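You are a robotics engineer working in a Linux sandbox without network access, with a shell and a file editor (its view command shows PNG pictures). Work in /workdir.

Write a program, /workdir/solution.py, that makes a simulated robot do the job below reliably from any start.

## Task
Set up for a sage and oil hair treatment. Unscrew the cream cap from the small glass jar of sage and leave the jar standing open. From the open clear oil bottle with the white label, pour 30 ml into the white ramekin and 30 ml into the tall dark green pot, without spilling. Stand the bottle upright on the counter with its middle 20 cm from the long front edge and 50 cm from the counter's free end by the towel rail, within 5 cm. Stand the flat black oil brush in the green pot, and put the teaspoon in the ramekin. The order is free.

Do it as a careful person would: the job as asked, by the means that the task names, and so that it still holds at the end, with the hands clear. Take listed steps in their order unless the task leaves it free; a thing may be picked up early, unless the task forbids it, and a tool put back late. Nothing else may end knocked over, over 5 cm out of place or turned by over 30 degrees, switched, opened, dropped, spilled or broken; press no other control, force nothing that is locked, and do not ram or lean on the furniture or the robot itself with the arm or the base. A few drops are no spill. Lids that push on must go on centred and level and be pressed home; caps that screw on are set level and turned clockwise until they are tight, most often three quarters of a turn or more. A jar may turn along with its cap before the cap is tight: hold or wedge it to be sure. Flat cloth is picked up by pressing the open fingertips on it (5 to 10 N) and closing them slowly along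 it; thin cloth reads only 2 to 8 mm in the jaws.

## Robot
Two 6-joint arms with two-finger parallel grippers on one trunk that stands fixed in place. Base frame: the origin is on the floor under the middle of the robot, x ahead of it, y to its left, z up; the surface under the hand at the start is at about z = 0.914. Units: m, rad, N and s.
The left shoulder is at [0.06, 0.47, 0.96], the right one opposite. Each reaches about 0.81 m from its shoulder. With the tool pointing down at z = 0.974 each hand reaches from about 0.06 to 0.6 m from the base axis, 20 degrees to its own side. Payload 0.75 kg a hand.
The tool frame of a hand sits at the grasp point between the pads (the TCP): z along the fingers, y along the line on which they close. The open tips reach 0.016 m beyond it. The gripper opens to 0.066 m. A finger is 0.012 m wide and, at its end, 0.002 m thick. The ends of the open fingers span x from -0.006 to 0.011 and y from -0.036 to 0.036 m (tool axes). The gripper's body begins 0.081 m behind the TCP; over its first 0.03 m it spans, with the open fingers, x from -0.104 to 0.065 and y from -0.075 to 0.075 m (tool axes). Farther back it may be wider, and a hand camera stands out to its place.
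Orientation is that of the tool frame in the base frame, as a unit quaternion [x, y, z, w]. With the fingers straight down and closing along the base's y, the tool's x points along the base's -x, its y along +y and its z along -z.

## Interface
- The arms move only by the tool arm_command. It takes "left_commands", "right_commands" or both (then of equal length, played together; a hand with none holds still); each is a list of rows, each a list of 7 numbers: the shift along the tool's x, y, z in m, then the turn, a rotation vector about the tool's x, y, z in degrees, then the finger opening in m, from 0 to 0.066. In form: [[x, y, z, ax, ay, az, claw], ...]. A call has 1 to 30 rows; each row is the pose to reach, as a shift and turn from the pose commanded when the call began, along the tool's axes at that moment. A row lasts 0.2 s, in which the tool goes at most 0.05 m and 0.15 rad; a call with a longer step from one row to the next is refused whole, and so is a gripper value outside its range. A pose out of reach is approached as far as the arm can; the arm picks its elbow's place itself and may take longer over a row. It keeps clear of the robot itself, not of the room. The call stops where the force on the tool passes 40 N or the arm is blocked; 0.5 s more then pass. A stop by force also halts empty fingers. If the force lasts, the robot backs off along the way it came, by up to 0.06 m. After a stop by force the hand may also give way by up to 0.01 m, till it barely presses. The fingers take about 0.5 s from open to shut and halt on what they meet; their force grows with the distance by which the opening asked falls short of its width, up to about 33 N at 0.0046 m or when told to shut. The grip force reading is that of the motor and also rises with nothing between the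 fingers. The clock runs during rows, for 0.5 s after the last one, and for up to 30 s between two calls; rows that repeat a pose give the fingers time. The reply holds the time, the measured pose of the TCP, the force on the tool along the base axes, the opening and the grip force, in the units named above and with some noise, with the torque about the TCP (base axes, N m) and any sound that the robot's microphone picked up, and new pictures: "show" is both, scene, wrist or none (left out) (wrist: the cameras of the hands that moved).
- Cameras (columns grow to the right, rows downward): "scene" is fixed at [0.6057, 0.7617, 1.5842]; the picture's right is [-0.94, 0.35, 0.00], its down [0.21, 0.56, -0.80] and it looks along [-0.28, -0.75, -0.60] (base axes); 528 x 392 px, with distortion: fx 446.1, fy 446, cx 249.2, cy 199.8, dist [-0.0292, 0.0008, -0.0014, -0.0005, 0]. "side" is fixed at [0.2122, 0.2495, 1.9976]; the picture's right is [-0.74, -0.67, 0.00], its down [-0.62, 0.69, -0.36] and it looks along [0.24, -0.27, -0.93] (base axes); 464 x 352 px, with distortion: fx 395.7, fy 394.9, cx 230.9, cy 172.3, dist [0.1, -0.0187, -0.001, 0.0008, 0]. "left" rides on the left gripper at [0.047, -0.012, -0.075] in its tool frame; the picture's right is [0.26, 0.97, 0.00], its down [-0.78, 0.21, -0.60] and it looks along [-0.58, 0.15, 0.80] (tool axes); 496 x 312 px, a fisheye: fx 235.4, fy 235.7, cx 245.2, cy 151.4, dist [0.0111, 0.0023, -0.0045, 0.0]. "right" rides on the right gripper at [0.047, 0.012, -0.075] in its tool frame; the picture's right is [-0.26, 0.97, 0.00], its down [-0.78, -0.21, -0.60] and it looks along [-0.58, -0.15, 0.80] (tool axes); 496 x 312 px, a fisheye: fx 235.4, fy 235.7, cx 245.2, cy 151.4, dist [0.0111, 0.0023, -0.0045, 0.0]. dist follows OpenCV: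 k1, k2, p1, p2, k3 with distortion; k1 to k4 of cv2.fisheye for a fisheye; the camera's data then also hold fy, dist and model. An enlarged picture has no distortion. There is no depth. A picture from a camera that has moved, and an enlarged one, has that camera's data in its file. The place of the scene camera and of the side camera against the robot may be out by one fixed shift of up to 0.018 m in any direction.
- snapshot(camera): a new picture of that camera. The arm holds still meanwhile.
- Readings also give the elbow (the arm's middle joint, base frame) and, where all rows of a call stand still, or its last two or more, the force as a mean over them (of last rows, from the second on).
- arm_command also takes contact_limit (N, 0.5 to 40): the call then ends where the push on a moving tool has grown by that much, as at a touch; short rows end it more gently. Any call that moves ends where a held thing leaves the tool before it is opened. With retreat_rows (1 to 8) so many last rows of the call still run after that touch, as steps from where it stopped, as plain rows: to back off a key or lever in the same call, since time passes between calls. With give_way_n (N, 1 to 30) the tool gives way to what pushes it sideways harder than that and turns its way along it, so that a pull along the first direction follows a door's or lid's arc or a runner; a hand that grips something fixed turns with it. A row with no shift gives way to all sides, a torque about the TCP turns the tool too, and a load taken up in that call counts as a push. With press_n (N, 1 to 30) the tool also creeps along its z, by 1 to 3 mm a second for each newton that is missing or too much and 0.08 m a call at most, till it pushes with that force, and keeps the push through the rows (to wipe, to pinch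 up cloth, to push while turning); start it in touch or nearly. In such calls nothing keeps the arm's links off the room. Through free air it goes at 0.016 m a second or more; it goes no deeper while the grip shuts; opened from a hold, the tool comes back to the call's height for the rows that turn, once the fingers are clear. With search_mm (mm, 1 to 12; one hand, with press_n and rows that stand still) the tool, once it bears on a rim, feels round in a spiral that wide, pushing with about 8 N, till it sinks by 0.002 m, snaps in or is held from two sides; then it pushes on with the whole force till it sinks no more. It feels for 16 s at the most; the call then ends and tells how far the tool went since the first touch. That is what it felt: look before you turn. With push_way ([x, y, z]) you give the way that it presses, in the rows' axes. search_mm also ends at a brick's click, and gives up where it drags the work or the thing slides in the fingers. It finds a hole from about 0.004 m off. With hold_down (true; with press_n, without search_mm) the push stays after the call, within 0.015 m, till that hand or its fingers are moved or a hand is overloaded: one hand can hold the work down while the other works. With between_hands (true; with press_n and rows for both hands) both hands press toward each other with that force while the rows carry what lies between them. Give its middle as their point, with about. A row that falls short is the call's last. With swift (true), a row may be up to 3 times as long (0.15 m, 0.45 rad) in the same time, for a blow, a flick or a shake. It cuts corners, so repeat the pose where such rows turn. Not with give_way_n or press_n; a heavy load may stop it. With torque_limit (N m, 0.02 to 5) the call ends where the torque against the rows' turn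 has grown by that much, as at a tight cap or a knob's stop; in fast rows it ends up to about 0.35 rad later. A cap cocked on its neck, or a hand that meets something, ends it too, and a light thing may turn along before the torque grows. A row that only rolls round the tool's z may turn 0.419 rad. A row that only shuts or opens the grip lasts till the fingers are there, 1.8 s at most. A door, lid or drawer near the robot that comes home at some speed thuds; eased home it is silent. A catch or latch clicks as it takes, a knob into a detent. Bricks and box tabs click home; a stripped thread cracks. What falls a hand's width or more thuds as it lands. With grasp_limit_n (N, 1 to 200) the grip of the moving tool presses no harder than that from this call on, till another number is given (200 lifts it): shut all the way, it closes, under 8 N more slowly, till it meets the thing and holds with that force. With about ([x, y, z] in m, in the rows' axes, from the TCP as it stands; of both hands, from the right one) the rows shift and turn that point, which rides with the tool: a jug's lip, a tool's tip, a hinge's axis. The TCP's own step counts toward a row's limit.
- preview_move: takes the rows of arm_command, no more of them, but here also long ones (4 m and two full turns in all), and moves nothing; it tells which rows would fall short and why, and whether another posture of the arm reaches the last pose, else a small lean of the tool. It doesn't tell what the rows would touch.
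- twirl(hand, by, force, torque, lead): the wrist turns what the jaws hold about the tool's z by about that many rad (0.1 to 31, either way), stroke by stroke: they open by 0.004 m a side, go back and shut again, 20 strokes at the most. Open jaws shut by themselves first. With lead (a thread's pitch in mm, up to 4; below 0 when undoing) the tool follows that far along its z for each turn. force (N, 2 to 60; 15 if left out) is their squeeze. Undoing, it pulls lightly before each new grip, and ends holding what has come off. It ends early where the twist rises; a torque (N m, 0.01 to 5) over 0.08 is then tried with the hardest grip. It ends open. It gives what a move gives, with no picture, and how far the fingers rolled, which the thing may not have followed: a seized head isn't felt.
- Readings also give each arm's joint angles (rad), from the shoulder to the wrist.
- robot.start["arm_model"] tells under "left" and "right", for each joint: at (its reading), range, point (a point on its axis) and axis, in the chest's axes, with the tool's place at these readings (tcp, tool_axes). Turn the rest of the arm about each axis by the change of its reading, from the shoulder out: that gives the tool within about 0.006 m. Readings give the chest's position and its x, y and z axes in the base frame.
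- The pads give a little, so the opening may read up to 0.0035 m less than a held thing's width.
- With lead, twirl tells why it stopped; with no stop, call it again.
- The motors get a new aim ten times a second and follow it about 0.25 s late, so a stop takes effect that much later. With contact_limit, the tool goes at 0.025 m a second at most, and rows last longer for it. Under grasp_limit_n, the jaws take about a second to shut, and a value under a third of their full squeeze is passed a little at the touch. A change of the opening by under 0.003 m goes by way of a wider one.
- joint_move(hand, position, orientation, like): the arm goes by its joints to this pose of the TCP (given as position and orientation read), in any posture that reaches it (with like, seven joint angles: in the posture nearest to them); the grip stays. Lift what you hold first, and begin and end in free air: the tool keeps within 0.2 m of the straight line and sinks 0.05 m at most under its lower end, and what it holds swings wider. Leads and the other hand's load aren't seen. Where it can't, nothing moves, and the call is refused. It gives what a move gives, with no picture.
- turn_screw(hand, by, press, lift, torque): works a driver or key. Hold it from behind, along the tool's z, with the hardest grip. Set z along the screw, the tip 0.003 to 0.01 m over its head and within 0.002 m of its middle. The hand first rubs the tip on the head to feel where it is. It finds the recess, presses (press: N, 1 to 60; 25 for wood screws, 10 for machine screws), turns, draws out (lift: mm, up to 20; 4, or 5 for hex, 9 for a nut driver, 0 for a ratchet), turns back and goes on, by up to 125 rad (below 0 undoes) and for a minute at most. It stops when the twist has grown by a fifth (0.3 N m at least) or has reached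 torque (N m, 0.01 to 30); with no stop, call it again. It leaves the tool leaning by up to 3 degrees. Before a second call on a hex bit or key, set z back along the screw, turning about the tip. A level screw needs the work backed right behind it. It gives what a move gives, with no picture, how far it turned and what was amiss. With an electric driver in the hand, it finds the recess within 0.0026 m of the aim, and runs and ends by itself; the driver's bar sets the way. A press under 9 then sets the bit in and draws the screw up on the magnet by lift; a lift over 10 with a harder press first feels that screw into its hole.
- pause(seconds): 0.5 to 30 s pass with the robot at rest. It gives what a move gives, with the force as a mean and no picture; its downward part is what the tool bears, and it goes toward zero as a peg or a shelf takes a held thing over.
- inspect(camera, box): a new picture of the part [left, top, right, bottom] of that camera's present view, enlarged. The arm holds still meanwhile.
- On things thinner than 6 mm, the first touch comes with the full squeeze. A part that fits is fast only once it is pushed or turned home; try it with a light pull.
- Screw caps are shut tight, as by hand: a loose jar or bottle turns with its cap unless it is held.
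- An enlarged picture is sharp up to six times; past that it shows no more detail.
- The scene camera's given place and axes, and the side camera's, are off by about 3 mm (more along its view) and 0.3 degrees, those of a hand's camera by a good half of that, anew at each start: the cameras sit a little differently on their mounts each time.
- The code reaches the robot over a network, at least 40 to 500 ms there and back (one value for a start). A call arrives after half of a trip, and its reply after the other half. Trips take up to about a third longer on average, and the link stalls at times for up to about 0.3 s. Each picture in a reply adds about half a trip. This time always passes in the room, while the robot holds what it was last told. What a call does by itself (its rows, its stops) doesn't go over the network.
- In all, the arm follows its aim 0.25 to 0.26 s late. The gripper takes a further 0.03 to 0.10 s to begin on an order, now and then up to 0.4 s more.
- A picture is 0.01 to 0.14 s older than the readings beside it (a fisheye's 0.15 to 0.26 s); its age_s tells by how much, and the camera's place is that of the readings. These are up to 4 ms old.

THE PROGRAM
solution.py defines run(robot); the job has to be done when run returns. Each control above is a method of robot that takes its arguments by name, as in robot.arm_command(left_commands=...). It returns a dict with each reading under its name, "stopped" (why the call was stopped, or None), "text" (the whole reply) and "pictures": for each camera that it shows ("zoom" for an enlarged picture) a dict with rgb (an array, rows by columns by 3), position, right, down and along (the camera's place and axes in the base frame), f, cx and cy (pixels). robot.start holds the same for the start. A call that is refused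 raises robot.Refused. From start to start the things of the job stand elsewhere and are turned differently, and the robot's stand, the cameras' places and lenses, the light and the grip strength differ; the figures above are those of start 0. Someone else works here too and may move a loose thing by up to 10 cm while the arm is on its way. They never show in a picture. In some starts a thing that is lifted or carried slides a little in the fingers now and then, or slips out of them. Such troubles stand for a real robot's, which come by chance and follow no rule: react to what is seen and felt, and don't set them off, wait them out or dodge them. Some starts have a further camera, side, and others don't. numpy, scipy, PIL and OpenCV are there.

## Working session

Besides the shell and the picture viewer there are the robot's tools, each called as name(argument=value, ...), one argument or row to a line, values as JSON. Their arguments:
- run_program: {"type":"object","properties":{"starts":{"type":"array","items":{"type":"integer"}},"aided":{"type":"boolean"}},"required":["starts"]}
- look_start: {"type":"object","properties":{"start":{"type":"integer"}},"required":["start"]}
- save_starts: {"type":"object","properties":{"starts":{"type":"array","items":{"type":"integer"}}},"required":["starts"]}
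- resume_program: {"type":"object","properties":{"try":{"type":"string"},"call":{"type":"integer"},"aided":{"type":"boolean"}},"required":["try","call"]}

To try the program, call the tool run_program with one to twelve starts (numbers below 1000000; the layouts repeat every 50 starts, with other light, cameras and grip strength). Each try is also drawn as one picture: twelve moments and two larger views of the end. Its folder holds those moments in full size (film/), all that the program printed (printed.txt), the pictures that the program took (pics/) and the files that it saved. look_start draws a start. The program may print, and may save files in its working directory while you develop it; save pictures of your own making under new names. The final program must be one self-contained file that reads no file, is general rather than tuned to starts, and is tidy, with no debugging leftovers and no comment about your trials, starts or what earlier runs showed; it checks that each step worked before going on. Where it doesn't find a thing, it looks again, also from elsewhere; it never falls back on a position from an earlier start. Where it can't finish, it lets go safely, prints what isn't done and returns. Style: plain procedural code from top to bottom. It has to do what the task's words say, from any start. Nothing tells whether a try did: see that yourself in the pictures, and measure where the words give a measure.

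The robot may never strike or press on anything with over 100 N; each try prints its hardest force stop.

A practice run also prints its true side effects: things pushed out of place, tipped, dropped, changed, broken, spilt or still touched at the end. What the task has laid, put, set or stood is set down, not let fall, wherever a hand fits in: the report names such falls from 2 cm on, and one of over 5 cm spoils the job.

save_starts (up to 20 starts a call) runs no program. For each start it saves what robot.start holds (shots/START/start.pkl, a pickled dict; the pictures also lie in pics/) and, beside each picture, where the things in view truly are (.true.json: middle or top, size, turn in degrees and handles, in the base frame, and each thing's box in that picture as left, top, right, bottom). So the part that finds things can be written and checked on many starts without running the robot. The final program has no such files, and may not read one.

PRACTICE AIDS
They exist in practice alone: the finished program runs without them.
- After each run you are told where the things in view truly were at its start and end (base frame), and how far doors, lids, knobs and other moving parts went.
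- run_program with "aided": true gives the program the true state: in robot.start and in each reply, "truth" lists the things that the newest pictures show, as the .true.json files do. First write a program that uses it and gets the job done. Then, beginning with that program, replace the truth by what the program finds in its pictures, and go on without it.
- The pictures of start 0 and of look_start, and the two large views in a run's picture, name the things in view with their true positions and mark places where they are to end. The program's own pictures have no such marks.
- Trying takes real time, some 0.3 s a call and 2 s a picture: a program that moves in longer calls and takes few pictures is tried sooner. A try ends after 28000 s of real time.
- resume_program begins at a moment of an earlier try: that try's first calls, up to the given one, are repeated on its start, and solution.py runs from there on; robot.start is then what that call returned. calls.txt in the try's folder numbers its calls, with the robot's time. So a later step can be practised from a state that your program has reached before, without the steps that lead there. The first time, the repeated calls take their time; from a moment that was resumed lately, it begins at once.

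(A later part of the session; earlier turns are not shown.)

```bash
cd /workdir; cat src/a_geom.py src/b_move.py
```

```text
"""Sets up a sage and oil hair treatment with two arms."""
from types import SimpleNamespace

import cv2
import numpy as np
from scipy.optimize import least_squares
from scipy.sparse.csgraph import dijkstra
from scipy.spatial.transform import Rotation

S = SimpleNamespace()
HANDS = ("right", "left")
OTHER = {"right": "left", "left": "right"}
COUNTER = 0.914
OPEN = 0.066
UP = np.array([0.0, 0.0, 1.0])


class GiveUp(Exception):
    """A step cannot be finished."""


# ---------------------------------------------------------------- geometry

def spin(axis, angle):
    """Poses that turn by the given angles about the x (0), y (1) or z (2) axis."""
    angle = np.asarray(angle, float)
    out = np.zeros(angle.shape + (4, 4))
    i, j = (axis + 1) % 3, (axis + 2) % 3
    out[..., axis, axis] = out[..., 3, 3] = 1
    out[..., i, i] = out[..., j, j] = np.cos(angle)
    out[..., j, i] = np.sin(angle)
    out[..., i, j] = -np.sin(angle)
    return out


def shift(x, y=None, z=None):
    vector = np.asarray(x, float) if y is None else np.stack(np.broadcast_arrays(x, y, z), -1)
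    out = np.zeros(vector.shape[:-1] + (4, 4)) + np.eye(4)
    out[..., :3, 3] = vector
    return out


def twist(vector):
    """The pose with this shift (first three numbers) and rotation vector (last three)."""
    out = shift(vector[:3])
    out[:3, :3] = Rotation.from_rotvec(vector[3:]).as_matrix()
    return out


def untwist(pose):
    return np.r_[pose[:3, 3], Rotation.from_matrix(pose[:3, :3]).as_rotvec()]


def apply(pose, points):
    return np.asarray(points) @ np.swapaxes(pose[..., :3, :3], -1, -2) + pose[..., None, :3, 3]


def combos(*values):
    return [v.ravel() for v in np.meshgrid(*values, indexing="ij")]


def wrap(angle):
    return (angle + np.pi) % (2 * np.pi) - np.pi


inv = np.linalg.inv
norm = np.linalg.norm
rad = np.radians
LEVEL_TOOL = spin(1, np.pi / 2)


def aim(yaw, pitch, roll=0.0):
    """Tool orientation: heading, pitch below the horizon and roll about the fingers."""
    return spin(2, yaw) @ spin(1, pitch) @ spin(0, roll) @ LEVEL_TOOL


# ---------------------------------------------------------------- arm model

SHOULDER = {"left": np.array([0.06, 0.47, 0.96]), "right": np.array([0.06, -0.47, 0.96])}
JOINT_SIGN = {"left": np.array([-1, 1, 1, -1, 1, -1]), "right": np.ones(6)}
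UPPER_ARM, FOREARM, HAND_LENGTH = (0.0596, 0.0, 0.3), 0.3, 0.1997
LOWEST = np.array([-3.05, -1.81, 0.04, -3.05, -1.83, -3.05])
HIGHEST = np.array([3.05, 1.22, 3.10, 3.05, 2.19, 3.05])
READY = rad([0, -35, 100, 0, 100, 0])


def links(origin, q):
    """Poses of the elbow, the wrist and the tool at the joint angles q."""
    q = np.asarray(q)
    elbow = shift(origin) @ spin(2, q[..., 0]) @ spin(1, q[..., 1]) @ shift(UPPER_ARM)
    wrist = elbow @ spin(1, q[..., 2] - np.pi / 2) @ shift(FOREARM, 0, 0) @ spin(0, q[..., 3])
    tool = wrist @ spin(1, q[..., 4]) @ spin(0, q[..., 5]) @ shift(HAND_LENGTH, 0, 0) @ LEVEL_TOOL
    return elbow, wrist, tool


def solve_links(origin, pose):
    """Both wrist postures (first axis) that give the tool poses; NaN where out of reach."""
    w = pose[..., :3, 3] - HAND_LENGTH * pose[..., :3, 2] - origin
    a, b, d = norm(UPPER_ARM), FOREARM, norm(w, axis=-1)
    with np.errstate(invalid="ignore"):
        rise = np.arctan2(w[..., 2], norm(w[..., :2], axis=-1)) + np.arccos((a * a + d * d - b * b) / (2 * a * d))
        dip = np.pi - np.arccos((a * a + b * b - d * d) / (2 * a * b)) - rise
    q1 = np.arctan2(w[..., 1], w[..., 0])
    q2 = np.pi / 2 - rise - np.arctan2(UPPER_ARM[0], UPPER_ARM[2])
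    rest = spin(1, -dip) @ spin(2, -q1) @ pose @ LEVEL_TOOL.T
    bend = np.arccos(np.clip(rest[..., 0, 0], -1, 1))
    return np.stack([np.stack([q1, q2, dip - q2 + np.pi / 2, np.arctan2(s * rest[..., 1, 0], -s * rest[..., 2, 0]),
                               s * bend, np.arctan2(s * rest[..., 0, 1], s * rest[..., 0, 2])], -1) for s in (1, -1)])


def joints(hand):
    return np.array(S.reply[hand + "_joint angles"])[[0, 1, 3, 4, 5, 6]] * JOINT_SIGN[hand]


def read_pose(hand):
    pose = shift(S.reply[hand + "_position"])
    pose[:3, :3] = Rotation.from_quat(S.reply[hand + "_orientation"]).as_matrix()
    return pose


def true_links(hand, q):
    """Where the links truly are at the readings q, by the calibration."""
    error = S.error[hand]
    return links(SHOULDER[hand] + error[6:], q + error[:6])


def tool_pose(hand, q=None):
    return true_links(hand, joints(hand) if q is None else q)[2]


def postures(hand, pose):
    """The readings, for both wrist postures, at which the tool truly has these poses."""
    error = S.error[hand]
    return solve_links(SHOULDER[hand] + error[6:], pose) - error[:6]


def nearest(options, like):
    return options[np.nan_to_num(np.abs(options - like).sum(-1), nan=99).argmin()]


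def within_limits(q, margin=rad(5)):
    return ((q > LOWEST + margin) & (q < HIGHEST - margin)).all(-1) & (q[..., 2] > rad(20) + margin)


def strain(q):
    """How awkward postures are: stretched, close to a joint's end or with a straight wrist."""
    near_end = np.maximum(0, 1 - np.minimum(q - LOWEST, HIGHEST - q) / rad(25))
    stretched = np.maximum(0, (rad(50) - q[..., 2]) / rad(20))
    straight = np.maximum(0, 1 - np.abs(q[..., 4]) / rad(22))
    cost = (near_end ** 2).sum(-1) + stretched ** 2 + 2 * straight ** 2 + 0.2 * np.maximum(0, np.abs(q[..., 3]) - 1.6)
    return np.where(within_limits(q), cost, np.inf)


# ---------------------------------------------------------------- room to move

def hand_balls(gap):
    """Balls (x, y, z, radius in the tool frame) that cover the gripper."""
    balls = []
    for side in (-1, 1):
        for z, half_width, inner, radius in ((0.014, 0.002, 0.0, 0.002), (0.002, 0.005, 0.001, 0.004),
                                             (-0.012, 0.008, 0.002, 0.007), (-0.03, 0.013, 0.003, 0.011),
                                             (-0.05, 0.019, 0.005, 0.013), (-0.068, 0.009, 0.005, 0.013)):
            balls += [(0.001 + x, side * (gap / 2 + inner + radius), z, radius) for x in (-half_width, half_width)]
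    balls += [(x, y, -0.088, 0.019) for x in (-0.007, 0.007) for y in np.linspace(-0.062, 0.062, 6)]
    balls += [(0.052, y, -0.082, 0.014) for y in (-0.012, 0.012)]
    balls += [(x, y, z, 0.017) for x, z in ((-0.098, -0.11), (-0.075, -0.123)) for y in (-0.009, 0.009)]
    balls += [(0.005, 0, -0.11, 0.028), (-0.025, 0, -0.115, 0.026), (-0.05, 0, -0.125, 0.018)]
    balls += [(0, 0, z, 0.038) for z in (-0.16, -0.2)]
    return np.array(balls)


def arm_balls(hand, q, gap, load=None):
    """Centres and radii of the balls that cover the forearm, the hand and its load at the readings q."""
    _, wrist, tool = true_links(hand, q)
    balls = hand_balls(gap) if load is None else np.vstack([hand_balls(gap), load])
    forearm = np.array([(-d, 0, 0.005, 0.042) for d in (0.05, 0.1, 0.16, 0.23, 0.3)])
    centres = np.concatenate([apply(wrist, forearm[:, :3]), apply(tool, balls[:, :3])], -2)
    return centres, np.r_[forearm[:, 3], balls[:, 3]]


def room_clearance(centres, radii, skip=()):
    """The least distance of the balls from the counter, the things on it and the clutter at its back."""
    x, y, z = np.moveaxis(centres - COUNTER * UP, -1, 0)
    free = np.minimum(S.edge + 0.43 - x, np.maximum(S.edge + 0.30 - x, z - 0.04))
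    if "counter" not in skip:
        free = np.minimum(free, np.minimum(np.maximum(z, np.maximum(S.edge - x, y - S.end)), z + 0.035))
    for name in S.place:
        if name not in skip:
            for px, py, radius, top in posts(name):
                side, over = np.hypot(x - px, y - py) - radius, z - top
                outside = np.hypot(np.maximum(side, 0), np.maximum(over, 0))
                free = np.minimum(free, outside + np.minimum(np.maximum(side, over), 0))
    return (free - radii).min(-1)


def clearance(hand, q, gap, load=None, skip=()):
    centres, radii = arm_balls(hand, q, gap, load)
    free = room_clearance(centres, radii, skip)
    if "arm" not in skip:
        others, other_radii = arm_balls(OTHER[hand], joints(OTHER[hand]), OPEN)
        for other, radius in zip(others[::3], other_radii[::3]):
            free = np.minimum(free, (norm(centres - other, axis=-1) - radii).min(-1) - radius - 0.025)
    return free


def between(qa, qb, step=0.04):
    count = int(np.abs(qb - qa) @ [1, 1, 1, 0.5, 0.5, 0.3] / step) + 2
    return np.linspace(qa, qb, count)


def find_route(hand, start, goal, gap, load=None, upright=None, margin=0.025):
    """Joint waypoints from start to goal that keep clear of the room and keep the tool axis `upright` near vertical."""
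    ends = np.array([start, goal])
    end_poses = tool_pose(hand, ends)
    end_room = clearance(hand, ends, gap, load)

    def fits(q):
        poses = tool_pose(hand, q)
        away = norm(poses[:, None, :3, 3] - end_poses[:, :3, 3], axis=-1)
        need = np.minimum(margin, (end_room - 0.003 + 0.15 * away).min(-1))
        good = (clearance(hand, q, gap, load) > need) & (q[:, 2] > min(rad(32), ends[:, 2].min()) - 0.01)
        if upright is not None:
            good &= poses[:, 2, :3] @ upright > min(np.cos(rad(20)), (end_poses[:, 2, :3] @ upright).min() - 0.05)
        return good

    if fits(between(start, goal)).all():
        return [goal]
    random = np.random.default_rng(0)
    for count, spread in ((150, 0.04), (300, 0.08)):
        mix = np.clip(random.uniform(-0.3, 1.3, (count, 1)), 0, 1)
        poses = tool_pose(hand, start + (mix if upright is None else mix.round()) * (goal - start))
        places = end_poses[0, :3, 3] + mix * (end_poses[1, :3, 3] - end_poses[0, :3, 3])
        places += random.normal(0, spread, (count, 3)) * [1, 1, 0] + random.uniform(0, 3 * spread, (count, 1)) * UP
        poses = spin(2, random.normal(0, 5 * spread, count)) @ poses
        poses[:, :3, 3] = places
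        nodes = postures(hand, poses).reshape(-1, 6)
        nodes = nodes[within_limits(nodes)]
        nodes = np.vstack([ends, nodes[fits(nodes)]])
        cost = norm((nodes[:, None] - nodes) * [1, 1, 1, 0.4, 0.5, 0.25], axis=-1) + 0.08
        checked = set()
        for _ in range(600):
            lengths, before = dijkstra(cost, indices=0, return_predecessors=True)
            if np.isinf(lengths[1]):
                break
            route = [1]
            while route[0]:
                route.insert(0, before[route[0]])
            for a, b in zip(route, route[1:]):
                if (a, b) not in checked and not fits(between(nodes[a], nodes[b])).all():
                    cost[a, b] = cost[b, a] = np.inf
                    break
                checked.add((a, b))
            else:
                return list(nodes[route[1:]])
    return None


def straight(hand, q, pose, step=0.006):
    """Joint waypoints that take the tool from the readings q along a straight line to the pose."""
    first = tool_pose(hand, q)
    change = untwist(inv(first) @ pose)
    count = int(max(norm(change[:3]) / step, norm(change[3:]) / (8 * step))) + 1
    path = []
    for k in range(1, count + 1):
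        q = nearest(postures(hand, first @ twist(change * k / count)), q)
        if not within_limits(q, 0):
            raise GiveUp("a straight move is out of reach")
        path.append(q)
    return path


# ---------------------------------------------------------------- moving

DEAD_BAND = rad([0.1, 0.8, 0.45, 0.05, 0.15, 0.1])


def call(control, **arguments):
    reply = getattr(S.robot, control)(**arguments)
    if "left_position" in reply:
        S.reply = reply
    return reply


def sag(q):
    """How far the joints rest from their command under the arm's own weight."""
    elbow, wrist, _ = links(np.zeros(3), q)
    reach = norm(elbow[:2, 3]) * np.sign(q[1] + 0.2) + 0.9 * norm(wrist[:2, 3])
    return rad([0, 1.9 * reach, 0.1, 0, 0.4 * np.cos(q[1] + q[2] + q[4] - np.pi / 2), 0])


def restart_command(hand):
    """The robot has made the measured pose its commanded one."""
    S.command[hand] = joints(hand)
    S.pull[hand] = np.clip(sag(joints(hand)) / DEAD_BAND, -1, 1)


def send(hand, commands, claw, **options):
    """Sends joint commands as tool rows. Tells whether they all ran as asked."""
    S.claw[hand] = claw
    poses = [links(SHOULDER[hand], S.command[hand])[2]]
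    rows = []
    for command in commands:
        last = rows[-1] if rows else S.command[hand]
        change = untwist(inv(poses[-1]) @ links(SHOULDER[hand], command)[2])
        for part in np.linspace(last, command, int(max(norm(change[:3]) / 0.042, norm(change[3:]) / 0.125)) + 2)[1:]:
            rows.append(part)
            poses.append(links(SHOULDER[hand], part)[2])
    for first in range(0, len(rows), 30):
        steps = [untwist(inv(poses[first]) @ pose) for pose in poses[first + 1:first + 31]]
        table = [[*map(float, step[:3]), *map(float, np.degrees(step[3:])), float(claw)] for step in steps]
        reply = call("arm_command", **{hand + "_commands": table}, **options)
        if reply["stopped"] or "out of reach" in reply["text"]:
            restart_command(hand)
            return False
        S.command[hand] = rows[first + len(steps) - 1]
    return True


def follow(hand, path, claw=None, **options):
    """Leads the joints through the readings in path, making up for their sag and friction."""
    here = joints(hand)
    lead = S.command[hand] - here + sag(here) - S.pull[hand] * DEAD_BAND
    commands = []
    for q in [here] * (len(path) > 1) + list(path):
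        step = (path[0] if q is here else q) - here
        S.pull[hand] = np.where(np.abs(step) > rad(0.03), np.sign(step), S.pull[hand])
        commands.append(q + lead - sag(q) + S.pull[hand] * DEAD_BAND)
        here = q
    return send(hand, commands, S.claw[hand] if claw is None else claw, **options)


def settle(hand, goal, tolerance=0.0012):
    """Corrects the joints until the tool is where the readings `goal` put it."""
    for _ in range(6):
        here = joints(hand)
        miss = untwist(inv(tool_pose(hand, goal)) @ tool_pose(hand))
        if norm(miss[:3]) < tolerance and norm(miss[3:]) < 6 * tolerance:
            return True
        wanted = np.where(np.abs(goal - here) > tolerance * np.array([1, 1, 1.3, 2.5, 2.5, 2.5]), goal, here)
        follow(hand, [wanted])
        stuck = (wanted != here) & (np.abs(joints(hand) - here) < 0.3 * np.abs(wanted - here))
        S.pull[hand] = S.pull[hand] * np.where(stuck, 0.7, 1)
    return norm(untwist(inv(tool_pose(hand, goal)) @ tool_pose(hand))[:3]) < 4 * tolerance


def paced(hand, start, route, speed):
    """The route as one posture per row, at about this tool speed and eased at its ends."""
    fine = np.vstack([between(a, b, 0.01) for a, b in zip([start] + route, route)])
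    poses = tool_pose(hand, fine)
    turns = norm(np.diff(poses[:, :3, :3], axis=0), axis=(1, 2)) / np.sqrt(2)
    effort = np.maximum.reduce([norm(np.diff(poses[:, :3, 3], axis=0), axis=1), 0.3 * turns,
                                0.2 * np.abs(np.diff(fine, axis=0)).max(1)])
    along = np.r_[0, np.cumsum(effort + 1e-9)]
    count = int(along[-1] / (0.2 * speed)) + 3
    pace = np.minimum(np.minimum(np.arange(1, count + 1), np.arange(count, 0, -1)), 3)
    marks = along[-1] * np.cumsum(pace) / pace.sum()
    return list(np.stack([np.interp(marks, along, column) for column in fine.T], -1))


def travel(hand, goal, claw=None, load=None, upright=None, speed=0.16, tolerance=0.004):
    """Takes the arm through free space to the readings `goal`."""
    gap = S.reply[hand + "_finger_gap"] if claw is None else claw
    for attempt in range(4):
        route = find_route(hand, joints(hand), goal, gap, load, upright)
        if route is None:
            raise GiveUp(f"the {hand} arm finds no free way")
        if follow(hand, paced(hand, joints(hand), route, speed / (1 + attempt)), claw):
            settle(hand, goal, tolerance)
            if np.abs(joints(hand) - goal).max() < rad(6):
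                return
        if load is not None and not holding(hand):
            return
    raise GiveUp(f"the {hand} arm is held up")


def glide(hand, pose, step=0.006, tolerance=0.0012, **options):
    """Moves the tool in a straight line to the pose. Tells whether nothing stopped it."""
    path = straight(hand, joints(hand), pose, step)
    if not follow(hand, path, **options):
        return False
    return tolerance is None or settle(hand, path[-1], tolerance)


def fingers(hand, claw, **options):
    send(hand, [S.command[hand]] * 2, claw, **options)
    return S.reply[hand + "_finger_gap"]


def holding(hand):
    return S.claw[hand] < 0.001 and S.reply[hand + "_finger_gap"] > 0.0015
```

```bash
cd /workdir; cat src/c_see.py src/d_find.py
```

```text
# ---------------------------------------------------------------- cameras and the map of the counter

MAP_CORNER, MAP_SIZE, MAP_STEP = np.array([0.15, -0.8]), (720, 1360), 0.001


def camera_pose(picture):
    pose = shift(picture["position"])
    axes = np.stack([picture["right"], picture["down"], picture["along"]], 1)
    pose[:3, :3] = Rotation.from_matrix(axes).as_matrix()
    return pose


def project(picture, points):
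    """Pixels of points in the picture, which holds its camera's true pose under "pose"."""
    local = (np.asarray(points) - picture["pose"][:3, 3]) @ picture["pose"][:3, :3]
    x, y, z = local[..., 0], local[..., 1], local[..., 2]
    k = picture.get("dist")
    if picture.get("model") == "fisheye":
        off_axis = np.hypot(x, y) + 1e-12
        angle = np.minimum(np.arctan2(off_axis, z), 1.6)
        scale = angle * np.polyval([k[3], k[2], k[1], k[0], 1], angle ** 2) / off_axis
        x, y = x * scale, y * scale
    else:
        x, y = x / np.maximum(z, 1e-3), y / np.maximum(z, 1e-3)
        if k is not None:
            r2 = np.minimum(x * x + y * y, 1.5)
            gain = 1 + r2 * (k[0] + r2 * (k[1] + r2 * k[4]))
            x, y = (x * gain + 2 * k[2] * x * y + k[3] * (r2 + 2 * x * x),
                    y * gain + 2 * k[3] * x * y + k[2] * (r2 + 2 * y * y))
    return np.stack([picture["cx"] + picture["f"] * x, picture["cy"] + picture.get("fy", picture["f"]) * y], -1)


def sample(picture, image, points):
    """The image's values at a two-dimensional array of points, and which of the points are in the picture."""
    pixels = project(picture, points).astype(np.float32)
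    height, width = image.shape[:2]
    seen = (pixels[..., 0] > 1) & (pixels[..., 0] < width - 2) & (pixels[..., 1] > 1) & (pixels[..., 1] < height - 2)
    return cv2.remap(image, pixels, None, cv2.INTER_LINEAR), seen


def pixel_size(picture, points):
    """The length on a level surface that one pixel covers at these points."""
    ray = points - picture["pose"][:3, 3]
    return (ray ** 2).sum(-1) / picture["f"] / np.maximum(-ray[..., 2], 1e-3)


def blur(image, sigma):
    return cv2.GaussianBlur(image, (0, 0), sigma)


def shrink(mask, size):
    return cv2.erode(mask.astype(np.uint8), np.ones((size, size))) > 0


def is_wood(rgb):
    red, green, blue = np.moveaxis(blur(rgb.astype(np.float32), 0.8), -1, 0)
    return (red > 75) & (blue < 0.55 * red) & (green < 0.97 * red) & (blue < 0.72 * green) & (red - blue > 60)


def grain(values, mask):
    """The fine pattern of the values inside the mask, with even contrast."""
    mask = mask.astype(np.float32)

    def mean(image, sigma):
        return blur(image * mask, sigma) / (blur(mask, sigma) + 1e-4)

    detail = (mean(values, 1.2) - mean(values, 4.8)) * mask
    return detail / np.sqrt(mean(detail ** 2, 9.6) + 0.03 ** 2)


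def map_grid(cell):
    x, y = [MAP_CORNER[i] + MAP_STEP * (np.arange(MAP_SIZE[i] // cell) * cell + (cell - 1) / 2) for i in (0, 1)]
    return np.stack([*np.meshgrid(x, y, indexing="ij"), np.full((len(x), len(y)), COUNTER)], -1)


def build_map(pictures):
    """A view of the counter from straight above; its wood grain is what the hand cameras find their place by."""
    grid = map_grid(1)
    total, weight = np.zeros(MAP_SIZE + (3,), np.float32), np.zeros(MAP_SIZE, np.float32)
    for picture in pictures:
        rgb, seen = sample(picture, picture["rgb"].astype(np.float32), grid)
        shared = seen & (weight > 0) & (rgb[..., 1] > 30)
        if shared.sum() > 2000:
            rgb *= np.median(total[shared, 1] / weight[shared] / rgb[shared, 1])
        inside = np.minimum(cv2.distanceTransform(seen.astype(np.uint8), cv2.DIST_L2, 3) / 20, 1)
        trust = (inside * (MAP_STEP / pixel_size(picture, grid)) ** 4).astype(np.float32)
        total += rgb * trust[..., None]
        weight += trust
    S.top_view = total / (weight[..., None] + 1e-12)
    S.top_seen = weight > 0
    wood = shrink(S.top_seen & is_wood(S.top_view), 5)
    wood &= (grid[..., 0] > S.edge + 0.008) & (grid[..., 1] < S.end - 0.005)
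    S.map = {}
    for cell in (4, 2, 1):
        values, mask = [cv2.resize(image, None, fx=1 / cell, fy=1 / cell, interpolation=cv2.INTER_AREA)
                        for image in (np.log(S.top_view[..., 1] + 10), wood.astype(np.float32))]
        S.map[cell] = (grain(values, mask > 0.9), mask > 0.9, map_grid(cell))


def register(picture, search=False):
    """Moves the picture's pose until its wood grain lies on the map's. Gives the match and its area in square cm."""
    source = np.dstack([np.log(picture["rgb"][..., 1] + np.float32(10)), shrink(is_wood(picture["rgb"]), 5)])
    source = source.astype(np.float32)
    height = picture["pose"][2, 3] - COUNTER
    sources = {cell: blur(source, max(0.3, 0.3 * cell * MAP_STEP * picture["f"] / height)) for cell in S.map}

    def view(pose, cell, window):
        posed, grid = dict(picture, pose=pose), S.map[cell][2][window]
        image, seen = sample(posed, sources[cell], grid)
        mask = seen & (image[..., 1] > 0.9) & (pixel_size(posed, grid) < 0.0025 + 0.0012 * cell)
        return grain(np.ascontiguousarray(image[..., 0]), mask), mask, grid

    pose = picture["pose"]
    rows, columns = np.nonzero(view(pose, 4, np.s_[:, :])[1])
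    if len(rows) < 200:
        return 0.0, 0.0
    top, left = max(rows.min() - 5, 0), max(columns.min() - 5, 0)
    bottom, right = min(rows.max() + 6, MAP_SIZE[0] // 4), min(columns.max() + 6, MAP_SIZE[1] // 4)
    windows = {cell: np.s_[top * 4 // cell:bottom * 4 // cell, left * 4 // cell:right * 4 // cell] for cell in S.map}
    reach = 14 if search else 5
    around = np.pad(S.map[4][0], reach)[top:bottom + 2 * reach, left:right + 2 * reach]
    trials = []
    for turn in zip(*combos(*[rad([-7, -3.5, 0, 3.5, 7] if search else [0])] * 3)):
        trial = shift(pose[:3, 3]) @ twist(np.r_[0, 0, 0, turn]) @ shift(-pose[:3, 3]) @ pose
        pattern = view(trial, 4, windows[4])[0]
        score = cv2.matchTemplate(around, pattern, cv2.TM_CCORR) / (norm(pattern) + 1e-6)
        best = np.array(np.unravel_index(score.argmax(), score.shape))
        trials.append((score.max(), shift(*(best - reach) * 4 * MAP_STEP, 0) @ trial))
    pose = max(trials, key=lambda trial: trial[0])[1]
    for cell, rounds in ((4, 15), (2, 6), (1, 3)):
        wanted, known = S.map[cell][0][windows[cell]], S.map[cell][1][windows[cell]]
        for _ in range(rounds):
            pattern, mask, grid = view(pose, cell, windows[cell])
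            mask = shrink(mask & known, 3)
            if mask.sum() < 100:
                return 0.0, 0.0
            slope = np.stack(np.gradient((pattern + wanted) / 2, cell * MAP_STEP), -1)[mask]
            ray = grid[mask] - pose[:3, 3]
            slope = np.c_[slope, -(slope * ray[:, :2]).sum(1) / ray[:, 2]]
            jacobian = np.c_[slope, np.cross(ray, slope)]
            residual = pattern[mask] - wanted[mask]
            weighted = jacobian.T / (1 + (residual / 0.6) ** 2)
            step = np.linalg.solve(weighted @ jacobian + np.diag([100] * 3 + [10] * 3), weighted @ residual)
            pose = shift(pose[:3, 3]) @ twist(step) @ shift(-pose[:3, 3]) @ pose
            if np.abs(step).max() < 1e-4 * cell:
                break
    picture["pose"] = pose
    return float(np.corrcoef(pattern[mask], wanted[mask])[0, 1]), mask.sum() / 100


def fixed_picture(camera, points=None):
    """A new picture of a fixed camera, enlarged round the points if any are given. None if they are out of view."""
    if points is None:
        picture = call("snapshot", camera=camera)["pictures"][camera]
    else:
        box = box_round(S.fixed[camera], points)
        if box is None:
            return None
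        picture = call("inspect", camera=camera, box=box)["pictures"]["zoom"]
    picture = dict(picture, camera=camera)
    picture["pose"] = S.fixed[camera]["pose"]
    return picture


def box_round(picture, points):
    pixels = project(picture, points).reshape(-1, 2)
    size = np.array(picture["rgb"].shape[1::-1])
    low, high = np.maximum(pixels.min(0) - 2, 0), np.minimum(pixels.max(0) + 2, size)
    return [int(v) for v in (*low, *high)] if (high - low > 12).all() else None


# ---------------------------------------------------------------- calibration of the arms

def sighting_miss(error, hand, q, pose):
    """How far (in about one standard deviation) the arm model with these errors is from a pose seen by the camera."""
    model = links(SHOULDER[hand] + error[6:], q + error[:6])[2]
    turn = Rotation.from_matrix(np.swapaxes(model[..., :3, :3], -1, -2) @ pose[..., :3, :3]).as_rotvec()
    return np.concatenate([(pose[..., :3, 3] - model[..., :3, 3]) / 0.0015, turn / rad(0.4)], -1)


ERROR_SPREAD = np.r_[rad([1.5, 1.0, 1.0, 4.0, 3.0, 3.0]), 0.004, 0.004, 0.004]


def calibrate(hand):
    """Fits the arm's joint offsets to all its sightings; the newest counts most."""
    q, poses, trust = [np.array(column) for column in zip(*S.sightings[hand])]
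    trust = trust * np.r_[np.ones(len(q) - 1), 3.0]
    spread = ERROR_SPREAD * np.r_[np.ones(6), np.full(3, 1 if S.map_placed else 4)]

    def misses(error):
        return np.r_[(sighting_miss(error, hand, q, poses) * trust[:, None]).ravel(), error / spread]

    S.error[hand] = least_squares(misses, S.error[hand], x_scale=spread, loss="soft_l1", f_scale=2).x


def hand_picture(hand):
    """A new picture of a hand's camera. Where it shows enough wood, it also improves the arm's calibration."""
    picture = dict(call("snapshot", camera=hand)["pictures"][hand], camera=hand)
    mount = inv(read_pose(hand)) @ camera_pose(picture)
    expected = tool_pose(hand) @ mount
    rough = len(S.sightings[hand]) < 4
    for search in (False, True)[not S.sightings[hand]:1 + rough]:
        picture["pose"] = expected
        match, area = register(picture, search)
        jump = untwist(inv(expected) @ picture["pose"])
        plausible = rough or (norm(jump[:3]) < 0.015 and norm(jump[3:]) < rad(3))
        if match > 0.75 and area > 60 and plausible:
            S.sightings[hand].append((joints(hand), picture["pose"] @ inv(mount), min(1.0, np.sqrt(area / 400))))
            calibrate(hand)
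            break
    else:
        picture["pose"] = expected
    picture["mount"] = mount
    return picture


def place_map(pictures):
    """Shifts, turns and scales the map, with the cameras and sightings that go with it, into the robot's frame."""
    middle = np.array([0.5, 0.0, COUNTER])

    def moved(x, pose):
        out = spin(2, x[2]) @ shift(-middle) @ pose
        out[..., :3, 3] = out[..., :3, 3] * (1 + x[3]) + middle + [x[0], x[1], 0]
        return out

    data = {hand: [np.array(column) for column in zip(*S.sightings[hand])] for hand in HANDS}
    spread = np.r_[0.012, 0.012, rad(0.4), 0.012, ERROR_SPREAD, ERROR_SPREAD]

    def misses(x):
        parts = [sighting_miss(error, hand, data[hand][0], moved(x, data[hand][1])) * data[hand][2][:, None]
                 for hand, error in zip(HANDS, x[4:].reshape(2, -1))]
        return np.r_[np.concatenate(parts).ravel(), x / spread]

    x = least_squares(misses, np.zeros(len(spread)), x_scale=spread, loss="soft_l1", f_scale=2).x
    for hand, error in zip(HANDS, x[4:].reshape(2, -1)):
        S.error[hand] = error
        S.sightings[hand] = [(q, moved(x, pose), trust) for q, pose, trust in S.sightings[hand]]
    for picture in pictures:
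        picture["pose"] = moved(x, picture["pose"])
    S.edge, S.end = moved(x, shift(S.edge, S.end, COUNTER))[:2, 3]
    S.map_placed = True
    return x


# ---------------------------------------------------------------- the things and how they look

PALE, GREEN, DARK, SOLID = range(4)
LABEL_FOOT, BAND_FOOT, LABEL_TOP, BOTTLE_TOP = 0.019, 0.079, 0.085, 0.14
JAR_TOP, CAP_HEIGHT = 0.099, 0.016

# Round things, as cylinders: radius, foot, top, colour of the foot, of the wall and of the top (None: no clear edge).
ROUND = {
    "ramekin": [(0.045, 0.038, 0.046, None, PALE, PALE), (0.0425, 0.002, 0.036, SOLID, SOLID, None)],
    "pot": [(0.033, 0.0, 0.1, DARK, DARK, GREEN)],
    "jar": [(0.023, JAR_TOP - CAP_HEIGHT, JAR_TOP, None, SOLID, PALE), (0.02, 0.004, 0.075, None, SOLID, None)],
    "open jar": [(0.02, 0.004, 0.075, None, SOLID, SOLID)],
    "cap": [(0.023, 0.0, CAP_HEIGHT, None, SOLID, PALE)],
    "bottle": [(0.0235, LABEL_FOOT, 0.082, None, SOLID, SOLID)],
}
HEIGHT = {"ramekin": 0.046, "pot": 0.1, "jar": JAR_TOP, "open jar": 0.094, "cap": CAP_HEIGHT, "bottle": BOTTLE_TOP}

# Flat things, as stations along their length: x, half width, height, colour up to the next station.
FLAT = {
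    "brush": np.array([(-0.1, 0, 0.005, DARK), (-0.1, 0.0055, 0.005, DARK), (0.045, 0.0055, 0.005, DARK),
                       (0.045, 0.0178, 0.005, DARK), (0.075, 0.0178, 0.005, SOLID), (0.1, 0.0175, 0.005, SOLID),
                       (0.1, 0, 0.005, SOLID)]),
    "spoon": np.array([(x, width, z, SOLID) for x, width, z in (
        (-0.07, 0, 0.002), (-0.066, 0.0047, 0.002), (-0.045, 0.0043, 0.005), (0.015, 0.002, 0.013),
        (0.023, 0.004, 0.011), (0.031, 0.0115, 0.01), (0.044, 0.0145, 0.009), (0.057, 0.012, 0.009),
        (0.066, 0.007, 0.009), (0.07, 0, 0.009))]),
}


def body_balls(name):
    """Balls (x, y, z, radius in the thing's frame) that cover it."""
    if name in FLAT:
        x, width, z, _ = FLAT[name].T
        along = np.linspace(x[0] + 0.008, x[-1] - 0.008, 12)
        return np.c_[along, 0 * along, np.interp(along, x, z), np.interp(along, x, width) + 0.003]
    radius, height = ROUND[name][0][0], HEIGHT[name]
    ball = min(radius, 0.7 * height)
    balls = [(0, 0, z, ball) for z in np.linspace(0.6 * ball, height - 0.6 * ball, int(1.5 * height / ball))]
    if name == "bottle":
        return np.array(balls[:-2] + [(0, 0, 0.1, radius), (0, 0, height - 0.008, 0.013)])
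    rim = [(*spin(2, a)[:2, 0] * (radius - 0.008), z, 0.01) for a in np.arange(12) * np.pi / 6 for z in (0.008, height - 0.008)]
    return np.array(balls + rim * (ball < radius))


def placed_balls(name, pose):
    balls = body_balls(name)
    return np.c_[apply(pose, balls[:, :3]), balls[:, 3]]


def posts(name):
    """Upright cylinders (x, y, radius, height over the counter) that cover the thing where it is."""
    pose = S.place[name]
    if name in ROUND:
        return [(*pose[:2, 3], ROUND[name][0][0], HEIGHT[name])]
    return [(x, y, radius, z - COUNTER + min(radius, 0.006)) for x, y, z, radius in placed_balls(name, pose)]


def outline(name, eye):
    """Points on the thing's outline as seen from the eye, their outward normals and the colour inside them."""
    lines = []
    if name in FLAT:
        for side in (1, -1):
            corners = FLAT[name][:, :3] * [1, side, 1]
            for a, b, colour in zip(corners, corners[1:], FLAT[name][:, 3]):
                lines.append((np.linspace(a, b, int(norm(b - a) / 0.005) + 2), np.cross(UP * side, b - a), colour))
    for radius, foot, top, foot_colour, wall_colour, top_colour in ROUND.get(name, ()):
        facing = np.arctan2(eye[1], eye[0])
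        half = np.arccos(min(radius / (norm(eye[:2]) + 1e-9), 1))
        for z, colour, way in ((foot, foot_colour, -1), (top, top_colour, 1)):
            first, last = (half, 2 * np.pi - half) if way * (eye[2] - z) > 0 else (-half, half)
            if colour is not None and last > first:
                radial = spin(2, facing + np.linspace(first, last, int((last - first) * radius / 0.004) + 2))[:, :3, 0]
                lines.append((radius * radial + z * UP, radial[1:] + way * UP, colour))
        slant = norm(eye[:2]) / norm(eye - top * UP)
        for radial in spin(2, facing + np.array([-half, half]))[:, :3, 0] if half else ():
            heights = np.linspace(foot, top, int((top - foot) * slant / 0.004) + 2)
            lines.append((radius * radial + np.outer(heights, UP), radial, wall_colour))
    return edge_points(lines, eye)


def edge_points(lines, eye):
    points, normals, colours = [], [], []
    for line, outward, colour in lines:
        points.append((line[1:] + line[:-1]) / 2)
        normal = np.cross(np.diff(line, axis=0), points[-1] - eye)
        normals.append(normal * np.sign((normal * outward).sum(1))[:, None] / norm(normal, axis=1)[:, None])
        colours += [int(colour)] * len(normal)
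    return np.vstack(points), np.vstack(normals), np.array(colours)


def ramp(values, low, high):
    return np.clip((values - low) / (high - low), 0, 1)


def colour_layers(picture):
    """How pale, green, dark and unlike wood each pixel is, and its colour with the wood's grain and glare taken out."""
    rgb = blur(picture["rgb"].astype(np.float32), 0.6) + 1
    red, green, blue = np.moveaxis(rgb, -1, 0)
    sure = (red > 90) & (blue < 0.3 * red) & (green < 0.8 * red)
    picture["even"] = rgb = rgb / (np.median(red[sure]) if sure.mean() > 0.03 else 180)
    red, green, blue = np.moveaxis(rgb, -1, 0)
    span = int(min(0.055 * picture["f"] / max(picture["pose"][2, 3] - COUNTER, 0.1), 150))
    glare = cv2.morphologyEx(blur(blue, span / 12), cv2.MORPH_OPEN, np.ones((span, span)))
    glare = np.clip(1.2 * glare - 0.12, 0, 0.45) * ramp(red, 0.85, 1.0)
    wood = ramp((blue - glare) / red, 0.27, 0.13) * ramp(green / red, 0.92, 0.82)
    solid, bright = 1 - wood * ramp(red, 0.15, 0.3), np.maximum(red, green)
    plain = solid[..., None] * rgb + (1 - solid[..., None]) * np.float32([0.9, 0.5, 0.0])
    return np.dstack([solid * ramp(bright, 0.55, 0.8) * ramp(green / red, 0.78, 0.88), ramp(red / green, 0.95, 0.75),
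                      solid * ramp(bright - glare, 0.9, 0.7), solid]), plain


def paint_balls(mask, picture, balls):
    ray = balls[:, :3] - picture["pose"][:3, 3]
    depth = norm(ray, axis=1) if picture.get("model") == "fisheye" else ray @ picture["pose"][:3, 2]
    ahead = (ray @ picture["pose"][:3, 2] > 0.2 * norm(ray, axis=1)) & (depth > balls[:, 3])
    for pixel, size in zip(project(picture, balls[ahead, :3]), (balls[:, 3] / depth)[ahead]):
        cv2.circle(mask, tuple(int(v) for v in pixel), int(picture["f"] * np.tan(np.arcsin(size))) + 1, 0, -1)


def prepare(picture):
    """Adds the picture's colour layers, and a mask of what the robot and its load do not hide."""
    picture["colours"], picture["plain"] = colour_layers(picture)
    mask = np.ones(picture["rgb"].shape[:2], np.float32)
    for hand in HANDS:
        gap, tool = S.reply[hand + "_finger_gap"], tool_pose(hand)
        if picture["camera"] != hand:
            centres, radii = arm_balls(hand, joints(hand), gap)
            upper = np.linspace(SHOULDER[hand], true_links(hand, joints(hand))[0][:3, 3], 8)
            paint_balls(mask, picture, np.r_[np.c_[centres, radii + 0.004], np.c_[upper, np.full(8, 0.05)]])
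            continue
        for side in (-1, 1):
            corners = [(x, side * (gap / 2 + y), z) for xs, ys, z in FINGER for x in xs for y in ys]
            pixels = project(dict(picture, pose=picture["mount"]), np.linspace(corners, corners[::-1], 5).reshape(-1, 3))
            cv2.fillConvexPoly(mask, cv2.convexHull(pixels.astype(np.int32)), 0)
        mask[shrink(picture["rgb"].max(-1) < 8, 3)] = 0
    picture["free"] = mask
    picture["held"] = {name: tool_pose(hand) @ pose for hand, (name, pose) in S.held.items()}
    return picture


FINGER = [((-0.008, 0.008), (-0.001, 0.004), 0.018), ((-0.033, 0.02), (-0.001, 0.03), -0.045),
          ((-0.04, 0.0), (0.0, 0.045), -0.05)]


def open_view(picture, name, where=None):
    """The mask of what neither the robot nor the other things hide; those behind `where` do not count."""
    mask, eye = picture["free"].copy(), picture["pose"][:3, 3]
    for other, pose in {**S.place, **picture["held"]}.items():
        if other != name:
            balls = placed_balls(other, pose)
            if where is not None:
                balls = balls[norm(balls[:, :3] - eye, axis=1) < norm(where - eye)]
            paint_balls(mask, picture, balls)
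    return mask


def candidates(name, pictures, near=None):
    """The likeliest poses of the thing on the counter, by its colours and its shape."""
    cell = 3 * MAP_STEP
    grid = map_grid(3)
    masks = [open_view(picture, name) for picture in pictures]

    def layer(colour, height):
        total, weight = 0, 1e-3
        for picture, mask in zip(pictures, masks):
            points = grid + height * UP
            size = pixel_size(picture, points)
            smooth = blur(picture["colours"][..., colour], max(0.3, 0.3 * cell / np.percentile(size, 10)))
            image, seen = sample(picture, np.dstack([smooth, mask]), points)
            trust = seen * image[..., 1] / (1 + (size / 0.004) ** 2)
            total, weight = total + trust * image[..., 0], weight + trust
        return (total / weight).astype(np.float32)

    def contrast(image, inside, around):
        return cv2.filter2D(image, -1, (inside / inside.sum() - around / around.sum()).astype(np.float32))

    x, y = np.meshgrid(*[np.arange(-38, 39) * cell] * 2, indexing="ij")
    scores, yaws = [], [0.0]
    if name in FLAT:
        yaws = np.arange(72) * np.pi / 36
        image, stations = layer(SOLID, 0.006), FLAT[name]
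        for yaw in yaws:
            along, across = x * np.cos(yaw) + y * np.sin(yaw), np.abs(y * np.cos(yaw) - x * np.sin(yaw))
            beyond = np.maximum(across - np.interp(along, *stations[1:-1, :2].T), np.abs(along) - stations[-1, 0])
            scores.append(contrast(image, ramp(beyond, cell / 2, -cell / 2), (beyond > cell) & (beyond < 0.012)))
    else:
        radius, foot, top, _, wall_colour, top_colour = ROUND[name][0]
        beyond = np.hypot(x, y) - radius
        inside, around = (beyond < 0) & (beyond > -0.022), (beyond > cell) & (beyond < 0.014)
        scores.append(0.7 * contrast(layer(top_colour, top), inside, around)
                      + 0.3 * contrast(layer(SOLID, HEIGHT[name] / 3), inside, around))
    scores = np.array(scores)
    allowed = ((grid[..., 0] > S.edge) & (grid[..., 0] < S.edge + (0.29 if near is None else 0.36)) & (grid[..., 1] < S.end)
               & (grid[..., 1] > S.end - 1.0))
    if near is not None:
        allowed &= norm(grid[..., :2] - near[:2, 3], axis=-1) < 0.14
    best, found = np.where(allowed, scores.max(0), -1), []
    while len(found) < 3 and best.max() > 0.15:
        i, j = np.unravel_index(best.argmax(), best.shape)
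        found.append((shift(grid[i, j]) @ spin(2, yaws[scores[:, i, j].argmax()]), best[i, j]))
        best[(norm(grid - grid[i, j], axis=-1) < 0.025) | (best < 0.6 * found[0][1])] = -1
    return found


def fit(name, views, spread, frame=np.eye(4), edges=outline):
    """Shifts and turns the thing, by about `spread` along the frame's axes, until its outline lies on edges.

    Each view is a picture and the thing's expected pose in it. Gives the change of the pose in the thing's own
    frame, the share of the outline that shows as an edge and the share of it that is in view.
    """
    prepared = []
    for picture, pose in views:
        eye = apply(inv(pose), [picture["pose"][:3, 3]])[0]
        points, normals, colours = edges(name, eye)
        mask = open_view(picture, name, pose[:3, 3])
        pixel = norm(points - eye, axis=1) / picture["f"]
        local = dict(picture, pose=inv(pose) @ picture["pose"])
        free, seen = sample(local, mask, points[None])
        keep = (seen & (free > 0.9))[0]
        if keep.sum() > 5:
            prepared.append((local, points[keep], normals[keep], colours[keep], pixel[keep], keep.mean()))
    if not prepared:
        return np.eye(4), 0.0, 0.0
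    weights = np.array([share / (np.median(pixel) + 0.0007) for *_, pixel, share in prepared])

    def support(changes, reach):
        shares = []
        for local, points, normals, colours, pixel, _ in prepared:
            step = normals * np.maximum(1.3 * pixel, reach)[:, None]
            inner, outer = [project(local, apply(changes, points + way * step)).astype(np.float32) for way in (-1, 1)]
            jump = cv2.remap(local["plain"], inner, None, 1) - cv2.remap(local["plain"], outer, None, 1)
            right = np.take_along_axis(cv2.remap(local["colours"], inner, None, 1), colours[None, :, None], -1)[..., 0]
            shares.append((np.tanh(norm(jump, axis=-1) / 0.3) * (0.2 + 0.8 * right)).mean(1))
        return weights @ shares / weights.sum()

    random = np.random.default_rng(0)
    mean, scatter = np.zeros(6), np.eye(6)
    for count, reach in ((1500, 0.003), (500, 0.002), (300, 0.0014), (300, 0.001), (300, 0.0007), (300, 0.0005), (300, 0.0004)):
        trials = random.multivariate_normal(mean, scatter, count)
        x = trials * spread
        changes = frame @ shift(x[:, :3]) @ spin(2, x[:, 5]) @ spin(1, x[:, 4]) @ spin(0, x[:, 3]) @ inv(frame)
        scores = support(changes, reach)
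        best = np.argsort(0.004 * (trials ** 2 * (spread > 0)).sum(1) - scores)[:20]
        mean, scatter = trials[best].mean(0), 1.5 * np.cov(trials[best].T) + 0.05 * scatter
    return changes[best[0]], scores[best[0]], max(share for *_, share in prepared)


def find(name, pictures, near=None):
    """The thing's pose on the counter, if the pictures show it well enough."""
    spread = np.array([0.004, 0.004, 0, 0, 0, rad(3) * (name in FLAT)])
    results = []
    for pose, score in candidates(name, pictures, near):
        change, quality, share = fit(name, [(picture, pose) for picture in pictures], spread)
        results.append((quality + score / 2, quality, share, score, pose @ change))
    return sorted(results, key=lambda result: -result[0])


def find_counter(pictures):
    """Where the wood ends toward the robot and toward the left."""
    grid = map_grid(2)
    wood = np.full(grid.shape[:2], np.nan)
    for picture in pictures:
        image, seen = sample(picture, np.dstack([picture["colours"][..., SOLID], picture["free"]]), grid)
        seen &= (image[..., 1] > 0.9) & (pixel_size(picture, grid) < 0.008)
        wood = np.fmin(wood, np.where(seen, 1 - 2 * image[..., 0], np.nan))
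    wood = np.where(wood > 0, wood, np.nan_to_num(wood) / 3) * (grid[..., 1] > -0.4)
    counter = np.cumsum(np.cumsum(wood[::-1], 0)[::-1], 1)
    i, j = np.unravel_index(counter.argmax(), counter.shape)
    S.edge, S.end = grid[i, j, :2]
```

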